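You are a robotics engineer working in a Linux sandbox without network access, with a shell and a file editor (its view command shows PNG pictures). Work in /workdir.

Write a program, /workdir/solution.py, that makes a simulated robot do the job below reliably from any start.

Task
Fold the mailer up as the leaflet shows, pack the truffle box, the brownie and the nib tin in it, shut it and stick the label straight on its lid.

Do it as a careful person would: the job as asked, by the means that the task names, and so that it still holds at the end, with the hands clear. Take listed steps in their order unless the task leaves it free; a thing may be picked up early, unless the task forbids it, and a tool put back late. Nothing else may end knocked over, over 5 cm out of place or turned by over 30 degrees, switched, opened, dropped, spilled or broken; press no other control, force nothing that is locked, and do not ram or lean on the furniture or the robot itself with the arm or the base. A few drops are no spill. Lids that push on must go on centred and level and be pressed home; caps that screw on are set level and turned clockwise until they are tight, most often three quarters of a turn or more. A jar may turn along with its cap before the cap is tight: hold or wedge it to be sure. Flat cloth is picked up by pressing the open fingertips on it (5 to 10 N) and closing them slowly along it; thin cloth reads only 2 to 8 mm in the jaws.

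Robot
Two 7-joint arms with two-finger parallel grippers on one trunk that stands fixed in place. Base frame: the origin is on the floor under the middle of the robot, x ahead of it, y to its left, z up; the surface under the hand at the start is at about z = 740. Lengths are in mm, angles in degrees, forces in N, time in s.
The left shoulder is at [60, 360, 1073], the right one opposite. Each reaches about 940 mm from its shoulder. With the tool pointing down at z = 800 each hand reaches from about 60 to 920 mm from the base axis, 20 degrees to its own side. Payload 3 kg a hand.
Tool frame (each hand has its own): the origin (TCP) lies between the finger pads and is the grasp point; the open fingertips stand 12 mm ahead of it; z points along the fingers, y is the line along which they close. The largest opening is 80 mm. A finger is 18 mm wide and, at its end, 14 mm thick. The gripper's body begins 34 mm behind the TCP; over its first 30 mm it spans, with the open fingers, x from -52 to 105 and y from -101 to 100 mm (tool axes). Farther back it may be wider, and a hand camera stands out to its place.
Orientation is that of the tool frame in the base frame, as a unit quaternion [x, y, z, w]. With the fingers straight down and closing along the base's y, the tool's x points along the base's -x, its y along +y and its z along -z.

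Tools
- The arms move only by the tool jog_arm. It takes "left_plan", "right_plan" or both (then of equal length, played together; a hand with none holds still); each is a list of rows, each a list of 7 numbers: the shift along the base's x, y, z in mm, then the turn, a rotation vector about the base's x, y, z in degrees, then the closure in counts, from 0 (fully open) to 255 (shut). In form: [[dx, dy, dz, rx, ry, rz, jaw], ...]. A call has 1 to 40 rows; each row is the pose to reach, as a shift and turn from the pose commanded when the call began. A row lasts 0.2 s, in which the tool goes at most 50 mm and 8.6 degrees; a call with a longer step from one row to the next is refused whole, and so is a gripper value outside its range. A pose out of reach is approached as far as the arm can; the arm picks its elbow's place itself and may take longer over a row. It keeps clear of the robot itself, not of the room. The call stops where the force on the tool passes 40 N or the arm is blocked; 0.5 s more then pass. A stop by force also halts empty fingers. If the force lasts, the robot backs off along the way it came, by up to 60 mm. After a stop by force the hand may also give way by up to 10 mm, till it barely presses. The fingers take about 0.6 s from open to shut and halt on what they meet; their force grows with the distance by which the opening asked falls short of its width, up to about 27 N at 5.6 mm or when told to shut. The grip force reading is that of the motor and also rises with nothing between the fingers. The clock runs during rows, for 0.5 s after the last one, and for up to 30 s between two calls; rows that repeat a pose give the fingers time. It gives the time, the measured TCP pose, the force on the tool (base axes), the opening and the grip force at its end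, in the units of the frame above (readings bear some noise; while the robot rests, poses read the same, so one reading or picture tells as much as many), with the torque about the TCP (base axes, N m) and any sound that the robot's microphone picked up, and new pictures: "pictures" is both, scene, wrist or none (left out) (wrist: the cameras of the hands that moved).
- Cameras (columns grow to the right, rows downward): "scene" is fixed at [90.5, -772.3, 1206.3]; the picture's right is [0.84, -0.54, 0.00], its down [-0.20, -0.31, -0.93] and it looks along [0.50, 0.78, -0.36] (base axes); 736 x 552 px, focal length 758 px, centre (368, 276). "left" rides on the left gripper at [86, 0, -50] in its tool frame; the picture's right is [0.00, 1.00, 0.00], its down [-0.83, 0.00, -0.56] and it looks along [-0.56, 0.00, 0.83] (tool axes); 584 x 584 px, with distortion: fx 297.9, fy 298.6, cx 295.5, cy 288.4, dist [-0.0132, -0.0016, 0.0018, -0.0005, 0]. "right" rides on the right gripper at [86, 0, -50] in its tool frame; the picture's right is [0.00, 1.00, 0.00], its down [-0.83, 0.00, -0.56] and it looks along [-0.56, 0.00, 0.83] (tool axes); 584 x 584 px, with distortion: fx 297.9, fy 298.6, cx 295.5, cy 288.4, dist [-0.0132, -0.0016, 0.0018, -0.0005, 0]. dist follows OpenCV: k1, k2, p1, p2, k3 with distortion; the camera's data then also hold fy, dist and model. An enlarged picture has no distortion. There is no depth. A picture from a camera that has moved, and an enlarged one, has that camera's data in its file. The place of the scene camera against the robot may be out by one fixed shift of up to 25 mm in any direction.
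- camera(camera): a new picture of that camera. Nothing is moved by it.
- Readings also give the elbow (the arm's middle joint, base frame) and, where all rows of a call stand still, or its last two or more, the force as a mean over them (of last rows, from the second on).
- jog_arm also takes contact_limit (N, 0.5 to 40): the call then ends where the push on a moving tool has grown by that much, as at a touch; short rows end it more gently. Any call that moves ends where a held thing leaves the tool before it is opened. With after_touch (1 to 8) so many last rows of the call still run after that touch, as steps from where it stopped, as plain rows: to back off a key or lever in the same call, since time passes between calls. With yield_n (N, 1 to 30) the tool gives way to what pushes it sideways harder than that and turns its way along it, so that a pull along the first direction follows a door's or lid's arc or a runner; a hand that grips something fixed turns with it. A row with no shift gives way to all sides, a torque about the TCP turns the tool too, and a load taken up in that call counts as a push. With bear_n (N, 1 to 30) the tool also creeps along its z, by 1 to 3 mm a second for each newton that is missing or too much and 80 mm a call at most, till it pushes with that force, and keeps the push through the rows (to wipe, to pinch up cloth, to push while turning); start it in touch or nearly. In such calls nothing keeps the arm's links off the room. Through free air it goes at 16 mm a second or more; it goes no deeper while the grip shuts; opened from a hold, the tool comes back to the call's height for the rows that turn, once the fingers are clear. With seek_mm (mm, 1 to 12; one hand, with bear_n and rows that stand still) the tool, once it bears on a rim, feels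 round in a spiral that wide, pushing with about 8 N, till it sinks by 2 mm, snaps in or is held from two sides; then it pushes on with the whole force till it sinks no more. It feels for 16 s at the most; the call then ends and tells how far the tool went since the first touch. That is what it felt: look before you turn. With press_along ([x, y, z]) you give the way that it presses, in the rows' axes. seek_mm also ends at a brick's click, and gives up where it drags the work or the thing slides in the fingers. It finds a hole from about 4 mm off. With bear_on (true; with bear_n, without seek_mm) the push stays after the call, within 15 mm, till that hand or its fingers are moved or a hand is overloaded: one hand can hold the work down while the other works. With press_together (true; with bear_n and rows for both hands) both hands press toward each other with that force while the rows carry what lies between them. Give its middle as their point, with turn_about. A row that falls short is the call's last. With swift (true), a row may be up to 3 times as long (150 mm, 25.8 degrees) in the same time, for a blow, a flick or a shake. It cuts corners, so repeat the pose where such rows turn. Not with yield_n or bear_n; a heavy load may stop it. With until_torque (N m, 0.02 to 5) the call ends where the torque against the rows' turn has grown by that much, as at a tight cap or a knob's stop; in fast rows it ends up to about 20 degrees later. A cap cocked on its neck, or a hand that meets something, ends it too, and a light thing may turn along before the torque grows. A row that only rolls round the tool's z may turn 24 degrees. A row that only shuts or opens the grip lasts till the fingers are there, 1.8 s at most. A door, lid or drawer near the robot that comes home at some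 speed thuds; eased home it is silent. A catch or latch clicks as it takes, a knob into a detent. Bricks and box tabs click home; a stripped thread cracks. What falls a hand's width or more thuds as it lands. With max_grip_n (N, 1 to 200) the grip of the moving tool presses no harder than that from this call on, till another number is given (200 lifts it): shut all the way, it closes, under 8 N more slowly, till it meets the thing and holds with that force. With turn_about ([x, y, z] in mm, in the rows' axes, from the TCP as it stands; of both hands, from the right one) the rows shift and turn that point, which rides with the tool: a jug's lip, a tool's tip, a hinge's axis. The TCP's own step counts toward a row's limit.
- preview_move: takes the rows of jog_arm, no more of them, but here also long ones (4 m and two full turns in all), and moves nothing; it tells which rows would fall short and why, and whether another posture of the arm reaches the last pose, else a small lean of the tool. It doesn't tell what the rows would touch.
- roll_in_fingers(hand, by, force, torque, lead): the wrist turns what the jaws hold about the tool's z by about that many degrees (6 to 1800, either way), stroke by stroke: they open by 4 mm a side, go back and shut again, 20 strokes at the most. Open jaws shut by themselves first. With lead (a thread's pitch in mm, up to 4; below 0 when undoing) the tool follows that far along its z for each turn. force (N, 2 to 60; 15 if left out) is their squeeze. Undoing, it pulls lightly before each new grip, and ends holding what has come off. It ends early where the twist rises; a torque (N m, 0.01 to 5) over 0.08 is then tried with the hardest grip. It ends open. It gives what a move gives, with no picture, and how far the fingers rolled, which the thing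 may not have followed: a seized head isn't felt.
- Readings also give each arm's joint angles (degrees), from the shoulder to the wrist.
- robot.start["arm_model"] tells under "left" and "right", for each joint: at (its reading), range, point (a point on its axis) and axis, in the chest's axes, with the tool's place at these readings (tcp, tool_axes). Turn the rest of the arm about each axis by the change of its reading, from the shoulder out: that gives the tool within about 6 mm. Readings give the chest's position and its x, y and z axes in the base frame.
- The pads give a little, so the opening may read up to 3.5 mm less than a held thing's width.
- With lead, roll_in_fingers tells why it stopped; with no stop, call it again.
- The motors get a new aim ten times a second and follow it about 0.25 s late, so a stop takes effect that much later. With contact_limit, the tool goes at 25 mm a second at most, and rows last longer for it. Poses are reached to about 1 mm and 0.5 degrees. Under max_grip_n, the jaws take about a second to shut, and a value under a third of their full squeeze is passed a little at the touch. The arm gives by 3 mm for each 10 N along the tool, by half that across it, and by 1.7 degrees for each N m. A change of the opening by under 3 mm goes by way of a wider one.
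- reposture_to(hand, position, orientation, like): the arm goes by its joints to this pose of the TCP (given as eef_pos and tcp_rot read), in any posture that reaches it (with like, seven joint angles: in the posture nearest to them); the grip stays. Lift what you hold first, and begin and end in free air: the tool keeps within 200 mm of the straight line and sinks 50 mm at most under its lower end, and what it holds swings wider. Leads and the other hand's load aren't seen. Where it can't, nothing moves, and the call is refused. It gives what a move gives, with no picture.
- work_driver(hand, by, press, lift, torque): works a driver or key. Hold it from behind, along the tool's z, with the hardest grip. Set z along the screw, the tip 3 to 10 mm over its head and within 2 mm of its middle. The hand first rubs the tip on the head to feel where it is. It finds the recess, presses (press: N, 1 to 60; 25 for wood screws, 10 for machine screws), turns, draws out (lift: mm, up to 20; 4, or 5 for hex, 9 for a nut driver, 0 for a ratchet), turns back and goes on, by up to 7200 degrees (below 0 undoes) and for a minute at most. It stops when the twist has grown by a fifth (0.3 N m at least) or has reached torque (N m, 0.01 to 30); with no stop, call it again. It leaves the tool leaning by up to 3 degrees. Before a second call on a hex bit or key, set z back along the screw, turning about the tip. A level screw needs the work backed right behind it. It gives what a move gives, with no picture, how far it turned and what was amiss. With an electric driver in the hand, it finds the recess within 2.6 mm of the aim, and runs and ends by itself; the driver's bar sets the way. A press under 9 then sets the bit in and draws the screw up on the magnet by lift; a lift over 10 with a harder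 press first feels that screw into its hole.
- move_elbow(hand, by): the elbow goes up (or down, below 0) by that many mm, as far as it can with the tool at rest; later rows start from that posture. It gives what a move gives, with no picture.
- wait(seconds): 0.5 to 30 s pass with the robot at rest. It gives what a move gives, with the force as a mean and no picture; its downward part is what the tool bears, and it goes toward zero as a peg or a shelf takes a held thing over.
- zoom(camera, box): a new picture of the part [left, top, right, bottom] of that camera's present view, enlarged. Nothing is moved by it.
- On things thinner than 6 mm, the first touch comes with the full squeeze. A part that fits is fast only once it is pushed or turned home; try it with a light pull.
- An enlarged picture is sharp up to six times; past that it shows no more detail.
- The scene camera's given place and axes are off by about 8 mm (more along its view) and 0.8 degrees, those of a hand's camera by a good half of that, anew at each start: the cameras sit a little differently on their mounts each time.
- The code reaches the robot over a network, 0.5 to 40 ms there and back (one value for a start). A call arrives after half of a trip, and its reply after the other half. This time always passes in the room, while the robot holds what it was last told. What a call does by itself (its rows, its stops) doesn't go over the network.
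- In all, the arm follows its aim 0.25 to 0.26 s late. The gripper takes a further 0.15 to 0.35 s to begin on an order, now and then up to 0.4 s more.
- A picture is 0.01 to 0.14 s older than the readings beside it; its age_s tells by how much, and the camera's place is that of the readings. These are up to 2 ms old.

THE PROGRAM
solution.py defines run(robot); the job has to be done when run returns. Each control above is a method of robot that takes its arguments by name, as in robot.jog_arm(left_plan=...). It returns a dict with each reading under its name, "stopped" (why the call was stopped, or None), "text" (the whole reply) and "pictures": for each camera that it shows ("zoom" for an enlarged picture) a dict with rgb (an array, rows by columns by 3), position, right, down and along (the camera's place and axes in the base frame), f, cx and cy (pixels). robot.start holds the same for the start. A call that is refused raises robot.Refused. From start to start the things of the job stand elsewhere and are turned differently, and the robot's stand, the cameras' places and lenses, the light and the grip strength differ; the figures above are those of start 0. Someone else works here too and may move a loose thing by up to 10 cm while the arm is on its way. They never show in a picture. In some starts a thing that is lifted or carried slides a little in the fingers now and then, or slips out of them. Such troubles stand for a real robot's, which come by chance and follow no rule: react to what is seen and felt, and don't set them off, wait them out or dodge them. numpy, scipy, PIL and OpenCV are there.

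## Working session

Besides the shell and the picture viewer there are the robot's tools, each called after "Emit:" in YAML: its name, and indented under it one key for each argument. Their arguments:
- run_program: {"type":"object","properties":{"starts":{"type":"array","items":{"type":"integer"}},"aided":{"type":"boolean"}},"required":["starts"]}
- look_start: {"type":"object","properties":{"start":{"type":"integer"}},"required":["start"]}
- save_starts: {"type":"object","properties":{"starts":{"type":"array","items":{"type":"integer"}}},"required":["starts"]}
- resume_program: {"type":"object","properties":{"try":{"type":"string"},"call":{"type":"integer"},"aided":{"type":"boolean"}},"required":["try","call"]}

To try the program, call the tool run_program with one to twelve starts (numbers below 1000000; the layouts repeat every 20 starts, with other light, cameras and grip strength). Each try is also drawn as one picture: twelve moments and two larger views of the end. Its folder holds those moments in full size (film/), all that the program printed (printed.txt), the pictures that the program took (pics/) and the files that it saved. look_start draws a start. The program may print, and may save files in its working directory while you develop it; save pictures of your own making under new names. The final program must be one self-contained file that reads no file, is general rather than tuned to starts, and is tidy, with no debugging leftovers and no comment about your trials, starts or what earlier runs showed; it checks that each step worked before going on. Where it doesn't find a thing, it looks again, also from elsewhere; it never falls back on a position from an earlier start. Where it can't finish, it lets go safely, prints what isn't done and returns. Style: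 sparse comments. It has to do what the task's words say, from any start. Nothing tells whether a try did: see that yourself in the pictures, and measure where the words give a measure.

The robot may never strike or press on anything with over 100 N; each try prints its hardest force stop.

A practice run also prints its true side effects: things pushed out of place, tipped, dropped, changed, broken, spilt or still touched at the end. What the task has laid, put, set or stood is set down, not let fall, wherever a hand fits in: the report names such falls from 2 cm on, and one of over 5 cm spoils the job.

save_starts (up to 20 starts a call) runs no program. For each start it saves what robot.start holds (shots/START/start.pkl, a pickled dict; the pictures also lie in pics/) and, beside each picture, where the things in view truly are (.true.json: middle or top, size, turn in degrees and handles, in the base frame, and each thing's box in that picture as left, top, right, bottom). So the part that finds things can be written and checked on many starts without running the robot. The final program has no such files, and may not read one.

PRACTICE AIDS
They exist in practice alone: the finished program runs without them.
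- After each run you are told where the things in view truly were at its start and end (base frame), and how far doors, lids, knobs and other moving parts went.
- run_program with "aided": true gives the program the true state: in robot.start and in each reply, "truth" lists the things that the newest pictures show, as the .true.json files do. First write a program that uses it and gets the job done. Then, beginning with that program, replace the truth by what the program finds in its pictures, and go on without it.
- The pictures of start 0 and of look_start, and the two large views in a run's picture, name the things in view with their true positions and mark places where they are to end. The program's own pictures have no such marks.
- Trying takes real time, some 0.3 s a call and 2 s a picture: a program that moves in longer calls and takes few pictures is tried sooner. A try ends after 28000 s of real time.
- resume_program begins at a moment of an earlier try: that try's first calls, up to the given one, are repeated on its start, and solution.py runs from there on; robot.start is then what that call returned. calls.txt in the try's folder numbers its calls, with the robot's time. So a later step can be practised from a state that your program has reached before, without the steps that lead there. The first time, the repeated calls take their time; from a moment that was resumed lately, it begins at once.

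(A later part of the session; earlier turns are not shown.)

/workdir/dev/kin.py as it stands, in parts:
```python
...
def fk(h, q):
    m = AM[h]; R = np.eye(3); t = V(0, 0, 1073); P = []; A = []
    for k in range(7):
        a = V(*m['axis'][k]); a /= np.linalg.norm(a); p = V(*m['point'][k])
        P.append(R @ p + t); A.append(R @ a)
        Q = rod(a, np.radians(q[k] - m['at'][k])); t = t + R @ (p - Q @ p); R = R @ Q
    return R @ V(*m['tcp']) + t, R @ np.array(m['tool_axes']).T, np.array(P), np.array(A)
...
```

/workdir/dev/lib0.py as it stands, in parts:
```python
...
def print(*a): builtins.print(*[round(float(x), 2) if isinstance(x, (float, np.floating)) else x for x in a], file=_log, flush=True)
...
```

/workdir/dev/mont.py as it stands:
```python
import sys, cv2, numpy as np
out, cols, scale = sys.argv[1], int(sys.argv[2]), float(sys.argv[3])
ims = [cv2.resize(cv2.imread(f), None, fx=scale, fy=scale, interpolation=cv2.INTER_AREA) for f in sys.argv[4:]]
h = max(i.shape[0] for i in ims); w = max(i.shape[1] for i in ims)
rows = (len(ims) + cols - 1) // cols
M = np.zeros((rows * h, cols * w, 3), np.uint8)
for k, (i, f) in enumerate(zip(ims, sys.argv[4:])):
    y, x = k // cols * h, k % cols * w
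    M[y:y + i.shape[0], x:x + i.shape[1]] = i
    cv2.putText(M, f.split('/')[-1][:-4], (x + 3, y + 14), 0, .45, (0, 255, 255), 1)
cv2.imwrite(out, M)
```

Emit:
run_program:
  starts: [19,18,8]
  aided: true

```text
start 19: the program ran to its end; ended at 53 s after 45 calls; force stops 1, the hardest at 40 N; side effects: none; picture: runs/035_start19/film.png
truly, at the start (base frame, mm): mailer middle [503.0, 12.0, 741.0], turned -96.0 degrees; truffle box middle [825.0, 437.0, 770.0], turned -135.0 degrees; mailer inside top [507.0, 11.0, 743.0], turned -96.0 degrees; brownie middle [765.0, 377.0, 761.0], turned -132.0 degrees; nib tin middle [706.0, 319.0, 763.0], turned -45.0 degrees; label middle [711.0, -360.0, 815.0], turned -76.0 degrees; mailer right outer wall middle [489.0, -116.0, 741.0], turned to -0.0 degrees (shut 90.0, open 0.0); mailer right wall top middle [485.0, -150.0, 741.0], turned to 0.0 degrees (shut 90.0, open 0.0); mailer right front ear middle [405.0, -98.0, 741.0], turned to -0.0 degrees (shut 90.0, open 0.0); mailer right back ear middle [575.0, -117.0, 741.0], turned to 0.0 degrees (shut 90.0, open 0.0); mailer right inner wall middle [481.0, -183.0, 741.0], turned to 0.0 degrees (shut 90.0, open 0.0); mailer front wall middle [417.0, 21.0, 741.0], turned to 0.0 degrees (shut 90.0, open 0.0); mailer back wall middle [590.0, 2.0, 741.0], turned to -0.0 degrees (shut 90.0, open 0.0); mailer left inner wall middle [524.0, 207.0, 741.0], turned to 0.0 degrees (shut 90.0, open 0.0); mailer left wall top middle [521.0, 174.0, 741.0], turned to 0.0 degrees (shut 90.0, open 0.0); mailer right lid wing middle [663.0, -116.0, 741.0], turned to 0.0 degrees (shut 90.0, open 0.0)
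truly, at the end (base frame, mm): mailer middle [591.0, 3.0, 742.0], turned -96.0 degrees; mailer inside top [595.0, 3.0, 743.0], turned -96.0 degrees; label middle [711.0, -360.0, 815.0], turned -76.0 degrees; mailer front wall middle [509.0, 12.0, 757.0], turned to 31.6 degrees (shut 90.0, open 0.0); mailer left front ear middle [523.0, 131.0, 757.0], turned to 0.0 degrees (shut 90.0, open 0.0); mailer right front ear middle [498.0, -107.0, 757.0], turned to 0.0 degrees (shut 90.0, open 0.0); mailer left outer wall middle [605.0, 132.0, 742.0], turned to 0.0 degrees (shut 90.0, open 0.0); mailer right outer wall middle [578.0, -125.0, 742.0], turned to 0.0 degrees (shut 90.0, open 0.0); mailer back wall middle [678.0, -6.0, 741.0], turned to -0.0 degrees (shut 90.0, open 0.0); mailer left wall top middle [608.0, 165.0, 742.0], turned to -0.0 degrees (shut 90.0, open 0.0); mailer right wall top middle [574.0, -159.0, 742.0], turned to 0.0 degrees (shut 90.0, open 0.0); mailer left back ear middle [689.0, 114.0, 742.0], turned to 0.0 degrees (shut 90.0, open 0.0); mailer right back ear middle [664.0, -125.0, 742.0], turned to 0.0 degrees (shut 90.0, open 0.0); mailer left inner wall middle [612.0, 199.0, 742.0], turned to -0.0 degrees (shut 90.0, open 0.0); mailer right inner wall middle [571.0, -192.0, 742.0], turned to 0.0 degrees (shut 90.0, open 0.0); mailer lid middle [763.0, -14.0, 742.0], turned to 0.0 degrees (shut 90.0, open 0.0)
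truly, parts that move: mailer right outer wall turns from 90 (shut) to 0 (open) degrees: -0 at the start, -0 to 0.2 on the way, 0 at the end; mailer right wall top turns from 90 (shut) to 0 (open) degrees: 0 at the start, 0 to 0 on the way, 0 at the end; mailer right front ear turns from 90 (shut) to 0 (open) degrees: -0 at the start, -0 to -0 on the way, 0 at the end; mailer right back ear turns from 90 (shut) to 0 (open) degrees: 0 at the start, 0 to 0 on the way, 0 at the end; mailer right inner wall turns from 90 (shut) to 0 (open) degrees: 0 at the start, 0 to 0 on the way, 0 at the end; mailer front wall turns from 90 (shut) to 0 (open) degrees: 0 at the start, 0 to 69.2 on the way, 31.6 at the end; mailer back wall turns from 90 (shut) to 0 (open) degrees: -0 at the start, -0 to -0 on the way, -0 at the end; mailer left inner wall turns from 90 (shut) to 0 (open) degrees: 0 at the start, 0 to 0 on the way, -0 at the end

start 18: the program ran to its end; ended at 99 s after 70 calls; force stops 0; side effects: post box right inner is still touched; picture: runs/035_start18/film.png
truly, at the start (base frame, mm): mailer middle [458.0, 42.0, 741.0], turned -80.0 degrees; truffle box middle [732.0, 464.0, 770.0], turned -151.0 degrees; mailer inside top [462.0, 42.0, 743.0], turned -80.0 degrees; brownie middle [658.0, 422.0, 761.0], turned -148.0 degrees; nib tin middle [586.0, 382.0, 763.0], turned -61.0 degrees; label middle [666.0, -279.0, 815.0], turned -103.0 degrees; mailer right outer wall middle [480.0, -85.0, 741.0], turned to -0.0 degrees (shut 90.0, open 0.0); mailer right wall top middle [486.0, -119.0, 741.0], turned to 0.0 degrees (shut 90.0, open 0.0); mailer right inner wall middle [492.0, -151.0, 741.0], turned to 0.0 degrees (shut 90.0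, open 0.0); mailer right back ear middle [563.0, -61.0, 741.0], turned to 0.0 degrees (shut 90.0, open 0.0); mailer right front ear middle [394.0, -91.0, 741.0], turned to -0.0 degrees (shut 90.0, open 0.0); mailer front wall middle [372.0, 26.0, 741.0], turned to 0.0 degrees (shut 90.0, open 0.0); mailer back wall middle [543.0, 57.0, 741.0], turned to -0.0 degrees (shut 90.0, open 0.0); mailer right lid wing middle [647.0, -36.0, 741.0], turned to 0.0 degrees (shut 90.0, open 0.0); mailer lid middle [627.0, 72.0, 741.0], turned to -0.0 degrees (shut 90.0, open 0.0); mailer left inner wall middle [423.0, 235.0, 741.0], turned to 0.0 degrees (shut 90.0, open 0.0)
truly, at the end (base frame, mm): mailer middle [477.0, -39.0, 742.0], turned -95.0 degrees; truffle box middle [732.0, 464.0, 770.0], turned -151.0 degrees; brownie middle [658.0, 422.0, 761.0], turned -148.0 degrees; nib tin middle [586.0, 382.0, 763.0], turned -61.0 degrees; label middle [666.0, -279.0, 815.0], turned -103.0 degrees; mailer right inner wall middle [460.0, -234.0, 741.0], turned to 0.3 degrees (shut 90.0, open 0.0); mailer right wall top middle [463.0, -201.0, 742.0], turned to -0.3 degrees (shut 90.0, open 0.0); mailer right outer wall middle [466.0, -168.0, 742.0], turned to 0.0 degrees (shut 90.0, open 0.0); mailer right front ear middle [399.0, -153.0, 769.0], turned to -0.8 degrees (shut 90.0, open 0.0); mailer right back ear middle [552.0, -166.0, 742.0], turned to 0.2 degrees (shut 90.0, open 0.0); mailer left inner wall middle [494.0, 156.0, 743.0], turned to 1.1 degrees (shut 90.0, open 0.0); mailer left wall top middle [491.0, 123.0, 742.0], turned to 1.1 degrees (shut 90.0, open 0.0); mailer right lid wing middle [640.0, -163.0, 742.0], turned to 1.4 degrees (shut 90.0, open 0.0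); mailer left outer wall middle [488.0, 89.0, 742.0], turned to 0.1 degrees (shut 90.0, open 0.0); mailer left front ear middle [420.0, 86.0, 769.0], turned to -0.7 degrees (shut 90.0, open 0.0); mailer front wall middle [410.0, -33.0, 770.0], turned to 68.6 degrees (shut 90.0, open 0.0)
truly, parts that move: mailer right outer wall turns from 90 (shut) to 0 (open) degrees: -0 at the start, -0 to 1.8 on the way, 0 at the end; mailer right wall top turns from 90 (shut) to 0 (open) degrees: 0 at the start, -0.3 to 0.9 on the way, -0.3 at the end; mailer right inner wall turns from 90 (shut) to 0 (open) degrees: 0 at the start, 0 to 0.7 on the way, 0.3 at the end; mailer right back ear turns from 90 (shut) to 0 (open) degrees: 0 at the start, 0 to 0.3 on the way, 0.2 at the end; mailer right front ear turns from 90 (shut) to 0 (open) degrees: -0 at the start, -5.2 to -0 on the way, -0.8 at the end; mailer front wall turns from 90 (shut) to 0 (open) degrees: 0 at the start, 0 to 137.9 on the way, 68.6 at the end; mailer back wall turns from 90 (shut) to 0 (open) degrees: -0 at the start, -0 to 13.1 on the way, 0.3 at the end; mailer right lid wing turns from 90 (shut) to 0 (open) degrees: 0 at the start, 0 to 1.4 on the way, 1.4 at the end

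start 8: the program ran to its end; ended at 45 s after 40 calls; force stops 2, the hardest at 40 N; side effects: post box is still touched; picture: runs/035_start8/film.png
truly, at the start (base frame, mm): mailer middle [466.0, 16.0, 741.0], turned -112.0 degrees; truffle box middle [739.0, 457.0, 770.0], turned -106.0 degrees; mailer inside top [470.0, 14.0, 743.0], turned -112.0 degrees; brownie middle [716.0, 375.0, 761.0], turned -103.0 degrees; nib tin middle [693.0, 297.0, 763.0], turned -16.0 degrees; label middle [598.0, -343.0, 815.0], turned -80.0 degrees; mailer right back ear middle [501.0, -128.0, 741.0], turned to 0.0 degrees (shut 90.0, open 0.0); mailer right outer wall middle [418.0, -104.0, 741.0], turned to -0.0 degrees (shut 90.0, open 0.0); mailer right lid wing middle [586.0, -151.0, 741.0], turned to 0.0 degrees (shut 90.0, open 0.0); mailer back wall middle [547.0, -17.0, 741.0], turned to -0.0 degrees (shut 90.0, open 0.0); mailer right wall top middle [405.0, -135.0, 741.0], turned to 0.0 degrees (shut 90.0, open 0.0); mailer right inner wall middle [393.0, -166.0, 741.0], turned to 0.0 degrees (shut 90.0, open 0.0); mailer lid middle [626.0, -49.0, 741.0], turned to -0.0 degrees (shut 90.0, open 0.0); mailer left inner wall middle [540.0, 197.0, 741.0], turned to 0.0 degrees (shut 90.0, open 0.0); mailer right front ear middle [342.0, -63.0, 741.0], turned to -0.0 degrees (shut 90.0, open 0.0); small beech board middle [716.0, 375.0, 746.0], turned -16.0 degrees
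truly, at the end (base frame, mm): mailer middle [527.0, -7.0, 741.0], turned -111.0 degrees; truffle box middle [739.0, 457.0, 770.0], turned -106.0 degrees; mailer inside top [531.0, -8.0, 743.0], turned -111.0 degrees; brownie middle [716.0, 375.0, 761.0], turned -103.0 degrees; nib tin middle [693.0, 297.0, 763.0], turned -16.0 degrees; label middle [598.0, -343.0, 815.0], turned -80.0 degrees; mailer front wall middle [449.0, 23.0, 754.0], turned to 24.8 degrees (shut 90.0, open 0.0); mailer back wall middle [609.0, -37.0, 742.0], turned to 0.0 degrees (shut 90.0, open 0.0); mailer right outer wall middle [482.0, -127.0, 742.0], turned to 0.1 degrees (shut 90.0, open 0.0); mailer left outer wall middle [572.0, 114.0, 742.0], turned to 0.1 degrees (shut 90.0, open 0.0); mailer right front ear middle [407.0, -90.0, 754.0], turned to 0.0 degrees (shut 90.0, open 0.0); mailer left front ear middle [492.0, 135.0, 754.0], turned to 0.0 degrees (shut 90.0, open 0.0); mailer right back ear middle [565.0, -149.0, 742.0], turned to 0.1 degrees (shut 90.0, open 0.0); mailer left back ear middle [649.0, 76.0, 742.0], turned to 0.1 degrees (shut 90.0, open 0.0); mailer right wall top middle [470.0, -159.0, 742.0], turned to -0.0 degrees (shut 90.0, open 0.0); mailer left wall top middle [584.0, 146.0, 742.0], turned to -0.0 degrees (shut 90.0, open 0.0)
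truly, parts that move: mailer right back ear turns from 90 (shut) to 0 (open) degrees: 0 at the start, 0 to 0.1 on the way, 0.1 at the end; mailer right outer wall turns from 90 (shut) to 0 (open) degrees: -0 at the start, -0 to 0.2 on the way, 0.1 at the end; mailer right lid wing turns from 90 (shut) to 0 (open) degrees: 0 at the start, 0 to 0 on the way, 0 at the end; mailer back wall turns from 90 (shut) to 0 (open) degrees: -0 at the start, -0 to 1.4 on the way, 0 at the end; mailer right wall top turns from 90 (shut) to 0 (open) degrees: 0 at the start, 0 to 0 on the way, -0 at the end; mailer right inner wall turns from 90 (shut) to 0 (open) degrees: 0 at the start, 0 to 0 on the way, 0 at the end; mailer lid turns from 90 (shut) to 0 (open) degrees: -0 at the start, -0 to -0 on the way, 0 at the end; mailer left inner wall turns from 90 (shut) to 0 (open) degrees: 0 at the start, 0 to 0 on the way, -0 at the end
```

```bash
cd /workdir; for k in 19 18 8; do echo == $k; cut -c1-220 runs/035_start$k/log.txt; done
```

```text
== 19
     [16] hold t=15.6 l e=[0.  0.  9.5] F=[-4.6  2.7 22.7] w=79.8 [503  12 741  -6   0]
lift True [[-8.8, 2.7, 4.7], [-6.3, -1.7, 14.5], [-9.0, -0.3, 26.4], [-4.8, -2.8, 41.4]]
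      fWal=41.4 [509  11 741  -6   0]
      fWal=69.2 [511  12 741  -6   0]
      fWal=31.7
     [36] hold t=35.8 l e=[0.  0.  7.9] F=[-3.6  3.  18.7] w=79.8
  !![37] stopped in row 4 (left hand): the force on the tool passed its limit at 40 N (the readings are 
     [38] 142 t=39.9 r e=[ 0.   0.5 -0.5] F=[-4.2  0.9  1.3] w=39.0 fWal=45.7 [591   3 742  -6   0]
      fWal=31.6
=== front done 42
     [45] pinched t=52.6 r e=[0.5 0.7 0.7] F=[-0.5  0.7 -0.6] w=0.3
FAIL no wall
== 18
     [16] hold t=15.6 r e=[0.  0.  9.4] F=[-4.8 -3.6 22.4] w=80.0 [458  42 741  10   0]
lift True [[-7.7, 2.7, 5.3], [-7.7, -2.3, 16.1], [-8.4, 0.2, 28.5], [-3.0, -3.3, 42.4]]
      fWal=42.4 [463  43 741   9   0]
      fWal=71.1
      fWal=33
     [36] hold t=35.9 r e=[0. 0. 9.] F=[-4.6 -3.7 21.5] w=80.1
     [38] 142 t=40.1 l e=[-0.9 -0.7  2. ] F=[-5.1 -4.   4.7] w=38.5 fWal=137.9 lfEar=-5.1 rfEar=-5.1
      fWal=69 lfEar=-0.9 rfEar=-0.9
=== front done 42
     [45] pinched t=53.1 r e=[1.2 0.3 1.7] F=[ 0.7 -2.   4.9] w=2.9 fWal=89.6 [465  44 742   9   0]
      [470 -29 741   0   0]
      bWal=3.1 fWal=80 [535 -38 919   4  42]
wing [192.  97.  59.]
     [50] under t=63.7 l e=[ 5.7  4.6 -0.9] F=[ 4.2  6.5 -4.8] w=0.1 Lid=3.4 [533 -45 921   2  43]
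      fWal=74 lLidWin=9.8 Lid=1 [475 -37 754  -3   8]
      fWal=68.8 [474 -38 752  -4   9]
     [57] hold t=76.4 r e=[0.  0.  8.9] F=[-0.2 -2.9 21.1] w=80.1 bWal=13.1 lLidWin=23.8 Lid=4.4 [476 -38 741  -4   0]
     [58] 70 t=78.3 l e=[-0.6  0.4 -0.2] F=[ 0.4 -0.9  0.2] w=0.1 bWal=0.4 lLidWin=31.8
     [59] 110 t=79.6 l e=[-0.8 -0.2 -0.8] F=[ 0.5  0.7 -1. ] w=0.1
      Lid=-0.6
     [66] hold t=91.1 r e=[0.  0.  8.4] F=[-6.2 -1.7 20. ] w=65.7
     [67] 130 t=93.6 l e=[-0.7  0.3 -0.6] F=[-0.4 -0.2  0.5] w=0.1
     [68] 156 t=94.9 l e=[2.4 0.9 0. ] F=[0.  0.9 0. ] w=0.1
  !![70] stopped in row 6 (left hand): the arm was blocked; the commanded pose is now the measured one
[110.3, -43.2, -110.1, 139.2, 41.8, 42.3, 46.7] [21.8, 22.9, -2.9, 149.5, 7.9, 7.8, -73.8]
FAIL blocked
== 8
     [16] hold t=18.4 l e=[0.  0.  9.2] F=[-3.1  3.  21.8] w=80.0 [466  16 741 -22   0]
lift True [[-7.3, 3.1, 5.4], [-7.5, -1.9, 14.3], [-7.5, -0.2, 26.9], [-3.8, -1.2, 41.9]]
      fWal=41.9 [472  14 741 -21   0]
  !![29] stopped in row 3 (right hand): the force on the tool passed its limit at 40 N (the readings are
      fWal=50.1 [478  12 743 -21   1]
      fWal=25.1 [478  12 741 -21   0]
     [36] hold t=38.5 l e=[0.  0.  7.8] F=[-2.8  3.2 18.6] w=80.0
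  !![37] stopped in row 5 (left hand): the force on the tool passed its limit at 40 N (the readings are 
     [38] 142 t=42.8 r e=[-0.1  1.3 -0.7] F=[0.2 0.2 0. ] w=39.8 [527  -7 741 -21   0]
  !![40] short right [347.3  62.2 870. ] [ 13.5  -4.7 -21.7] [-3.  -7.3  0.2] [-0.5 -0.7  0. ] [83.1, 18.3, -26.5, 135.8, 0.5, 26.3, 78.2]
FAIL short
```

```bash
cd /workdir; sed -n 27,40p runs/035_start19/calls.txt; sed -n 27,31p runs/035_start8/calls.txt; cat runs/035_start19/printed.txt | head; ls runs/035_start19/film runs/035_start19/pics | head -60; sed -n 30,41p runs/034_start19/calls.txt
```

```text
27 27.0 s jog_arm
28 27.1 s camera
29 28.4 s jog_arm
30 29.5 s jog_arm
31 30.6 s jog_arm
32 30.6 s camera
33 32.0 s jog_arm
34 33.5 s jog_arm
35 34.4 s jog_arm
36 35.8 s jog_arm
37 37.0 s jog_arm
38 39.9 s jog_arm
39 41.3 s jog_arm
40 42.8 s jog_arm
27 29.9 s jog_arm
28 30.0 s camera
29 31.1 s jog_arm
30 32.2 s jog_arm
31 33.3 s jog_arm
runs/035_start19/film:
00_0s.png
01_7s.png
02_13s.png
03_19s.png
04_24s.png
05_30s.png
06_30s.png
07_36s.png
08_41s.png
09_47s.png
10_53s.png
11_53s.png

runs/035_start19/pics:
000_left.json
000_left.png
000_right.json
000_right.png
000_scene.json
000_scene.png
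002_left.json
002_left.png
003_right.json
003_right.png
005_left.json
005_left.png
006_right.json
006_right.png
009_left.json
009_left.png
010_right.json
010_right.png
012_left.json
012_left.png
013_right.json
013_right.png
020_right.json
020_right.png
032_left.json
032_left.png
037_left.json
037_left.png
052_right.json
052_right.png
30 49.5 s jog_arm
31 54.1 s jog_arm
32 55.4 s jog_arm
33 55.4 s camera
34 56.9 s jog_arm
35 61.7 s jog_arm
36 65.6 s jog_arm
37 66.9 s jog_arm
38 68.5 s jog_arm
39 69.4 s jog_arm
40 70.7 s jog_arm
41 72.6 s jog_arm
```

View /workdir/runs/035_start18/film.png

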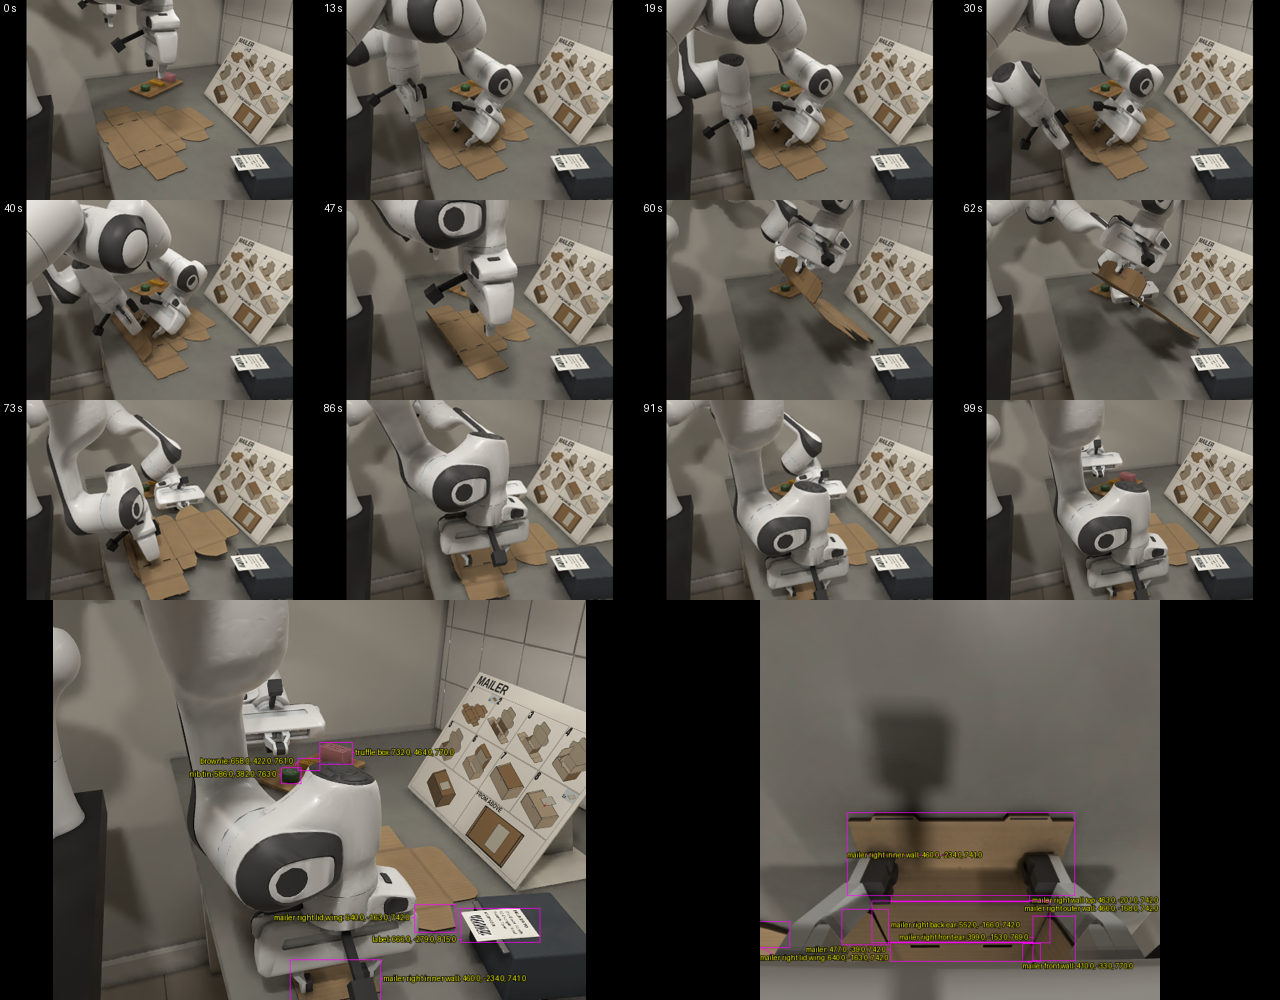

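```bash
cd /workdir; sed -n '/def lift_lid/,/^def press/p;/def back_wall/,/^def /p' dev/steps_old.py | head -60; grep -h "lift " runs/0[12]*/log.txt runs/03[0-2]*/log.txt | cut -c1-170 | tail -30; sed -n '/^def lift(/,/^def arc/p' dev/lib0_old.py | head -3
```

```text
def back_wall(b):
    M = locate(b); U, W, Z = M.R.T
    RL = M.R @ ry(-15) @ DOWN
    RW = M.R @ rz(-24) @ rx(22) @ rz(90) @ DOWN
    b.go('right', (M(100, -220, 200), RW, 255))
    b.go('left', (M(-15, 35, 140), RL))
    hold(b, 'left', M(-15, 35, 0), RL); b.angles()
    for _ in range(5):
        M = locate(b); B = Hinge(M(56.5, -103, 1.5), U, Z)
        if not holding(b, 'left'): hold(b, 'left', M(-15, 35, 0), RL)
        ok = lift(b, 'right', B, 158, RW, 0, [(4, 8), (9, 8), (15, 7), (22, 6), (29, 5), (35, 5)])
        b.go('right', (b.cmd['right'][0] + 15 * ZZ * (not ok),), (M(245, -112, 70),), step=15); b.angles(); b.sync('right')
        if ok and lift(b, 'right', B, 158, RW, 0, [(12, 5), (20, 5), (29, 4), (38, 4), (48, 4), (58, 4)], a0=6, z=2, gap=7): break
    else: raise Fail('lid')
    M = locate(b); U, W, Z = M.R.T
    B = Hinge(M(56.5, -110, 1.5), U, Z)
    Rf = lambda a: M.R @ rz(np.interp(a, [58, 85], [-24, 0])) @ rx(np.interp(a, [58, 85], [22, 28])) @ rz(90) @ DOWN
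    rr = lambda a: np.interp(a, [58, 90], [147, 138])
    arc(b, 'right', B, 64, 114, rr, Rf, da=5, hold=1); b.show('114'); b.angles()
    arc(b, 'right', B, 110, 50, 138, Rf(90))
    b.go('right', (B.push(50, 138, Rf(90)) - 70 * W,)); b.angles()
    b.go('right', (M(100, -220, 200),))
    b.sync('left'); b.go('left', (M(-15, 35, 110),), (M(-40, 220, 160),), step=25); b.sync('left')
def ear(b, h, M, end):
lift True [(8, 8.4, 2.4), (17, 7.6, 4.4), (27, 9.6, 4.9), (38, 8.7, 5.1), (52, 6.0, 3.3)]
lift False [(8, 9.2, 1.5), (17, 11.0, 3.7), (27, 9.3, 5.4), (38, 0.1, -0.4)]
lift True [(8, 9.5, 1.6), (17, 10.2, 3.7), (27, 10.6, 4.0), (38, 8.0, 3.7), (52, 8.6, 3.2)]
lift True [(4, 6.6, -0.4), (9, 6.1, 0.1), (15, 6.7, 1.0), (22, 5.2, 1.3), (29, 4.0, 0.9), (35, 5.0, 1.6)]
lift True [(12, 4.1, 0.4), (20, 7.2, 1.0), (29, 5.5, 1.0), (38, 5.8, 1.6), (48, 6.2, 1.5), (58, 4.7, 2.1)]
lift False [(8, 9.8, 2.4), (17, 8.5, 4.0), (27, 11.5, 4.3), (38, -0.3, 0.4)]
lift True [(8, 8.4, 1.1), (17, 8.1, 3.2), (27, 11.3, 4.2), (38, 8.6, 3.3), (52, 8.5, 2.7)]
lift True [(4, 6.8, 0.3), (9, 6.2, 1.4), (15, 5.7, 1.9), (22, 5.7, 1.5), (29, 4.2, 1.1), (35, 3.8, 1.4)]
lift True [(12, 4.1, 0.1), (20, 5.3, 0.1), (29, 4.5, 1.1), (38, 3.6, 1.8), (48, 4.1, 1.5), (58, 3.8, 1.3)]
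lift False [[-7.4, 0.8, 5.1], [-0.7, 0.6, 0.0]]
lift True [[-8.6, 0.7, 4.9], [-3.5, -3.1, 10.6], [-6.3, -1.3, 17.2], [-2.9, -2.1, 32.3]]
lift True [(4, 5.8, 0.8), (9, 6.1, 0.1), (15, 5.9, 0.8), (22, 6.7, 1.1), (29, 4.3, 2.0), (35, 4.8, 1.4)]
lift True [(12, 6.1, 1.0), (20, 5.1, 0.6), (29, 4.7, 0.8), (38, 5.0, 1.5), (48, 4.3, 2.6), (58, 4.1, 2.2)]
lift True [(5, 2.8, 1.1), (11, 2.0, 0.8), (18, 1.4, 0.8), (26, 2.6, 1.4), (35, 2.6, 0.2), (45, 2.5, 0.8), (55, 2.4, 0.4)]
lift False [(5, 2.6, 0.5), (11, 4.4, 0.7), (18, 3.0, 1.8), (26, 1.7, 0.8), (35, 2.9, 0.4), (45, 1.3, 1.1)]
lift False [(5, 0.5, 0.4)]
lift False [(5, -0.2, 0.1)]
lift False [(5, 0.5, 1.1)]
lift True [[-6.4, 0.2, 4.5], [-5.8, -3.3, 14.3], [-7.3, -1.2, 24.5], [-7.1, -1.0, 24.5]]
lift True [(4, 6.8, 0.7), (9, 5.0, 1.3), (15, 6.4, 0.2), (22, 5.9, 0.4), (29, 4.0, 0.1), (35, 4.6, 0.1)]
lift True [(12, 5.0, -0.0), (20, 6.0, -0.8), (29, 5.8, -1.5), (38, 5.8, -1.7), (48, 5.0, -1.8), (58, 4.4, 0.2)]
lift True [(6, 0.7, 1.9), (14, -0.3, 3.1), (24, 0.0, 2.2), (36, -0.2, 2.7)]
lift True [(20, -1.3, 2.5), (32, -0.1, 2.2), (44, -0.6, 2.1), (56, -0.4, 2.4)]
lift False [[-5.7, -0.2, 2.0], [-5.4, -1.9, 10.5], [0.2, 0.6, 0.0]]
lift False [[-6.7, 0.9, 0.6], [-7.2, -2.3, 9.6], [0.9, 0.5, 0.0]]
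lift True [[-10.2, 1.0, 5.1], [-5.0, -2.0, 15.8], [-7.8, -0.5, 27.4], [-3.6, -1.7, 42.1]]
lift True [(4, 5.5, 1.0), (9, 6.6, 1.0), (15, 6.3, 0.7), (22, 5.8, 0.2), (29, 3.5, 0.2), (35, 4.5, 0.6)]
lift True [(12, 5.6, 1.7), (20, 5.1, -0.5), (29, 4.9, -0.5), (38, 4.0, -0.5), (48, 2.3, -0.5), (58, 3.7, -0.5)]
lift True [(6, 2.1, 0.2), (14, 2.5, 0.3), (24, 0.3, 0.9), (36, 1.0, 2.6)]
lift True [(20, -0.2, 1.2), (32, 0.1, 2.6), (44, -0.8, 2.9), (56, 0.2, 2.2)]
def lift(b, h, hinge, r, R, w, steps, gap=5., a0=0, z=.6):
    """friction lift of a flat panel by its edge; the edge point is hinge.at(0, r)"""
    inward = -hinge.e0; c = corners(R, w)
```

```bash
cd /workdir/dev; python3 - <<'E'
import kin, numpy as np, pickle, glob
for h,q in (('left',[110.3, -43.2, -110.1, 139.2, 41.8, 42.3, 46.7]),('right',[21.8, 22.9, -2.9, 149.5, 7.9, 7.8, -73.8]),('right',[83.1, 18.3, -26.5, 135.8, 0.5, 26.3, 78.2]),('right',[114.9, -37.2, -96.3, 144.7, -56.1, 46.4, 62.5])):
    t,R,P,A=kin.fk(h,q); print(h,t,P[2:],R[:,2]*100)
for f in sorted(glob.glob('../runs/035_start18/v*.pkl')):
    d=pickle.load(open(f,'rb')); r=d['r']; print(f[-24:],np.array(r['left_joint angles']),np.array(r['right_joint angles']), np.array(r['left_elbow']))
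print(d['r']['text'][:1500])
E
```

```text
left [513. 202. 903.] [[ 135.  563. 1303.]
 [ 215.  555. 1284.]
 [ 462.  375. 1038.]
 [ 462.  375. 1038.]
 [ 520.  294.  941.]] [ -7. -92. -38.]
right [ 460. -237.  755.] [[ 174. -314. 1364.]
 [ 246. -290. 1332.]
 [ 374. -253.  962.]
 [ 374. -253.  962.]
 [ 460. -236.  855.]] [  -0.   -0. -100.]
right [361.  57. 848.] [[  72. -262. 1373.]
 [ 117. -196. 1350.]
 [ 287.   -6. 1051.]
 [ 287.   -6. 1051.]
 [ 348.   63.  947.]] [ 13.  -5. -99.]
right [ 463. -183.  881.] [[ 140. -533. 1325.]
 [ 218. -505. 1319.]
 [ 422. -262. 1088.]
 [ 422. -262. 1088.]
 [ 462. -183.  981.]] [   0.    0. -100.]Traceback (most recent call last):
  File "<stdin>", line 6, in <module>
NameError: name 'd' is not defined. Did you mean: 'id'?
```

```bash
cd /workdir; python3 dev/mont.py /tmp/m.png 4 0.75 runs/035_start18/film/11*.png $(ls runs/035_start18/pics/*_left.png runs/035_start18/pics/*_right.png | sort | sed -n 3,17p)
```

```text
(no output)
```

View /tmp/m.png

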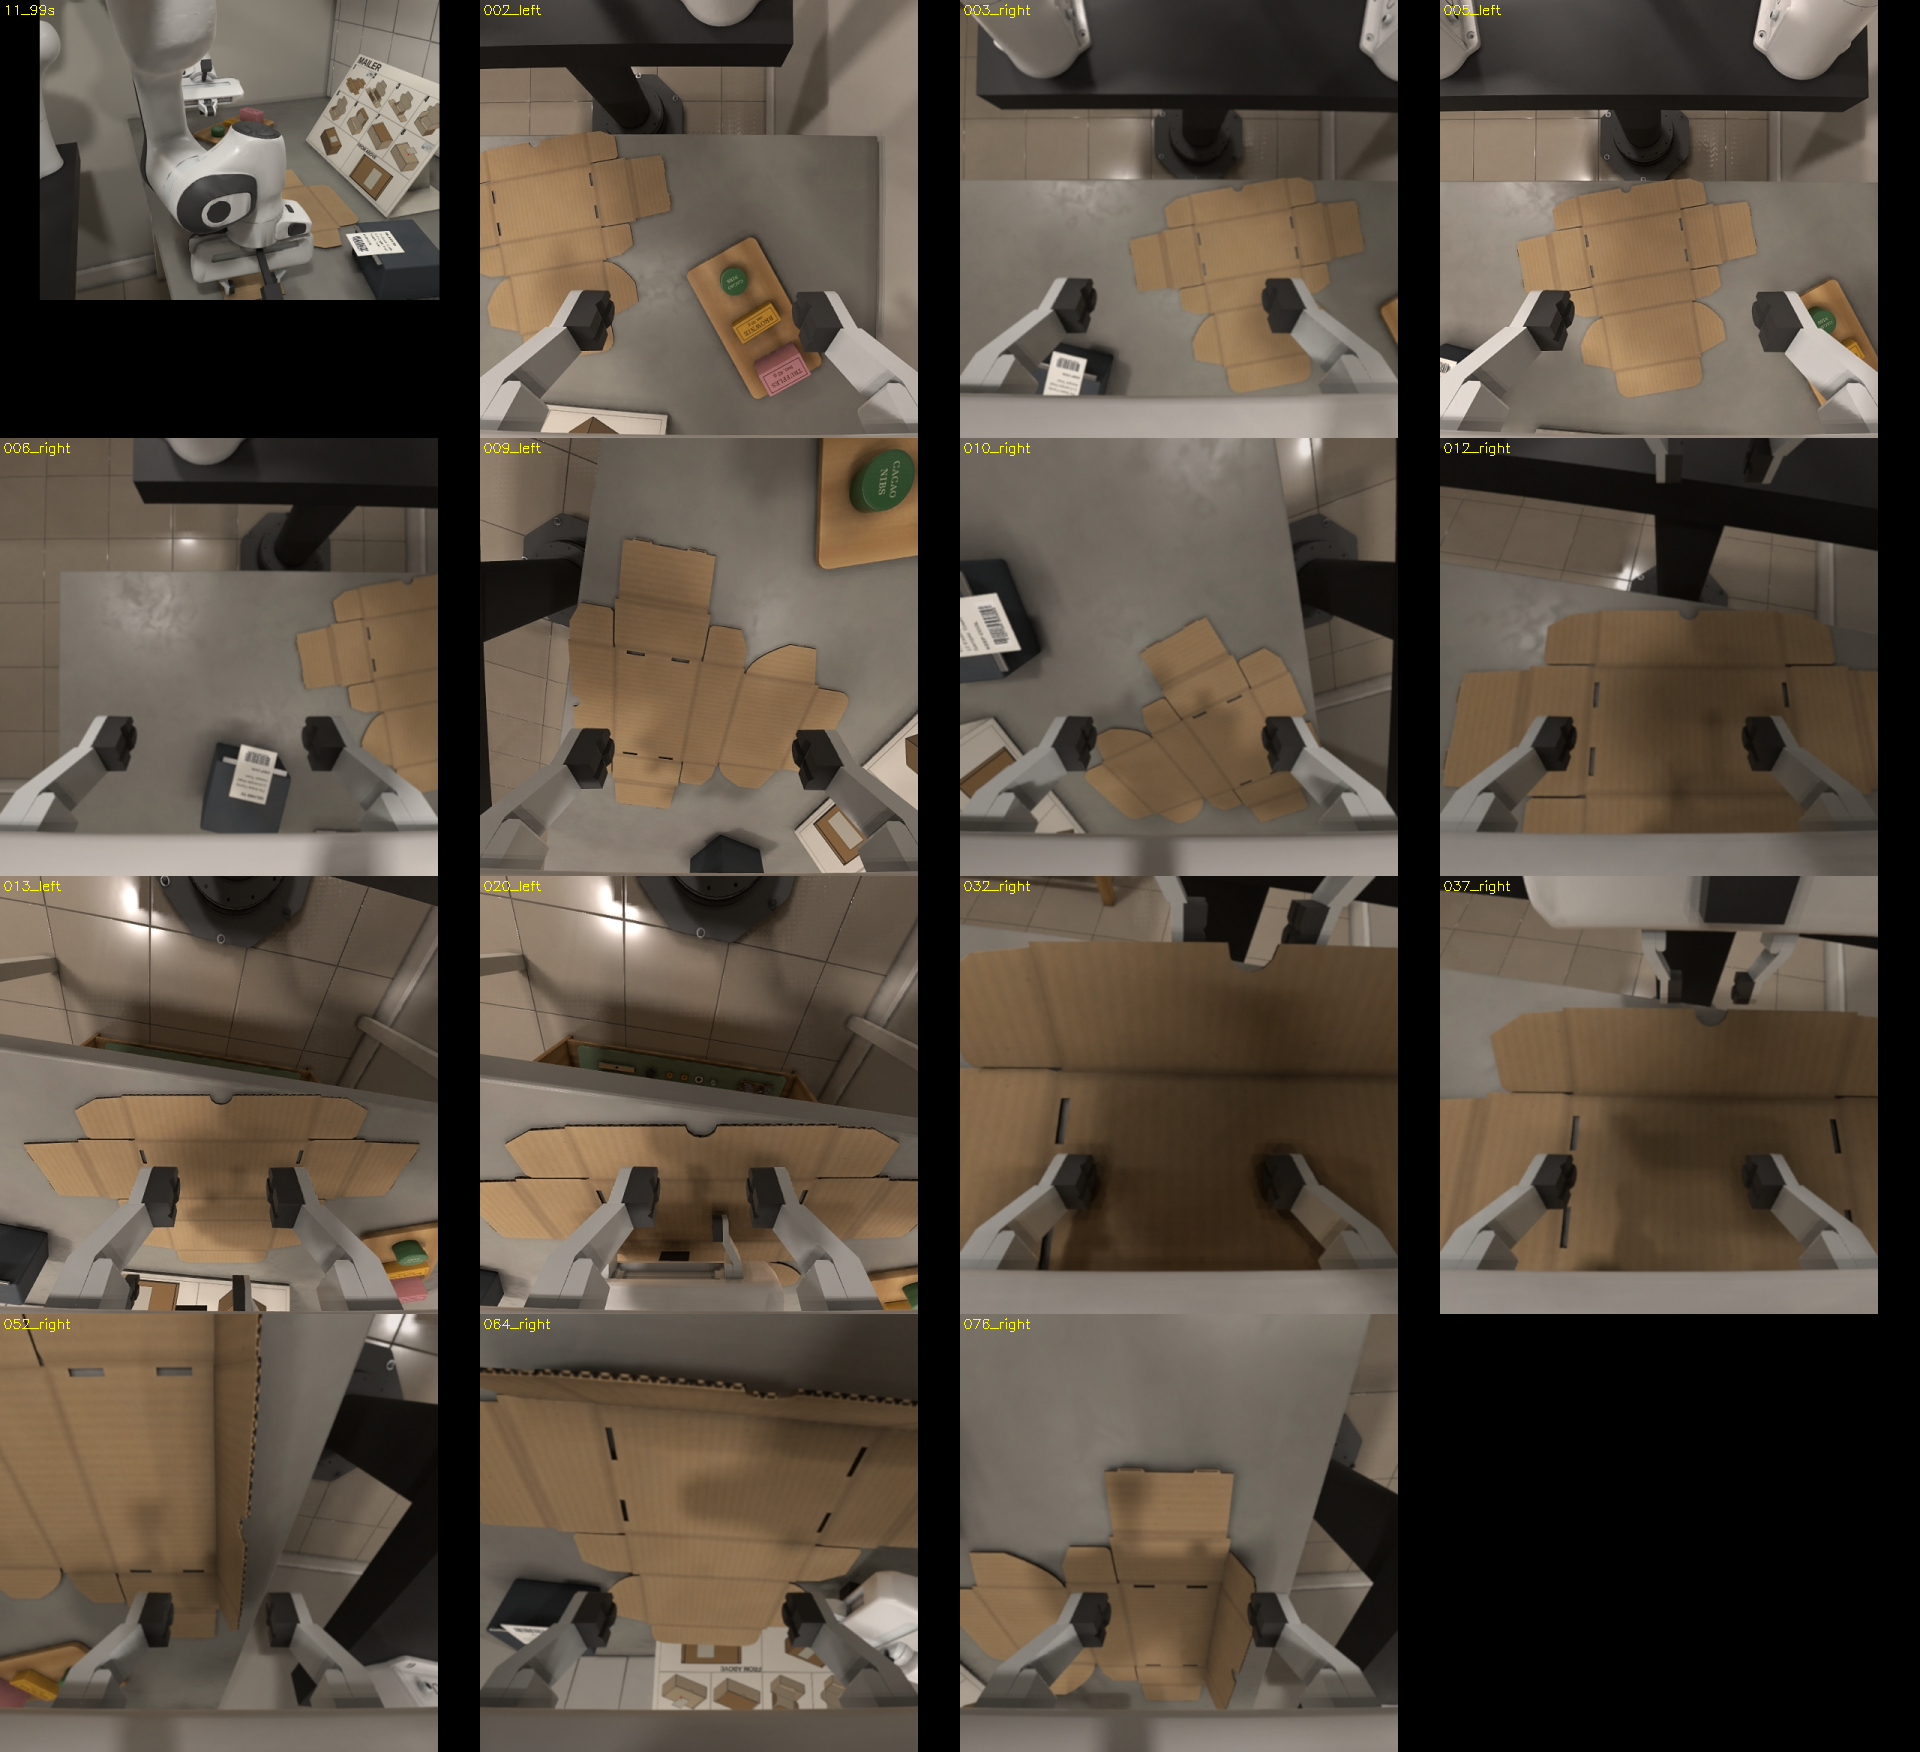

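```bash
cd /workdir; ls -la runs/035_start18 | head -30; cat runs/035_start18/pics/009_left.json | head -c 900; ls runs/035_start18/pics | wc -l; ls runs/0*/ | grep -v -e calls.txt -e '^film' -e log.txt -e pics -e printed -e solution -e runs/ | sort | uniq -c
```

```text
total 1240
drwxr-xr-x  4 agent agent    4096 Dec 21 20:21 .
drwxr-xr-x 43 agent agent    4096 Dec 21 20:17 ..
-rw-r--r--  1 agent agent    1227 Jan  1  1970 calls.txt
drwxr-xr-x  2 agent agent    4096 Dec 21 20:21 film
-rw-r--r--  1 agent agent 1213639 Jan  1  1970 film.png
-rw-r--r--  1 agent agent    1538 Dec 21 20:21 log.txt
drwxr-xr-x  2 agent agent    4096 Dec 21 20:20 pics
-rw-r--r--  1 agent agent       0 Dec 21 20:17 printed.txt
-rw-r--r--  1 agent agent   24787 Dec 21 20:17 solution.py
{"position": [454.8, 271.5, 1014.8], "right": [0.9401, 0.3411, -0.0006], "down": [0.3111, -0.8568, 0.4113], "along": [0.1398, -0.3868, -0.9115], "f": 297.9, "cx": 295.5, "cy": 288.4, "fy": 298.6, "dist": [-0.0132, -0.0016, 0.0018, -0.0005, 0], "model": "radial", "age_s": 0.038}36
     40 
      2 H.pkl
      1 Z.pkl
      1 r1.pkl
```

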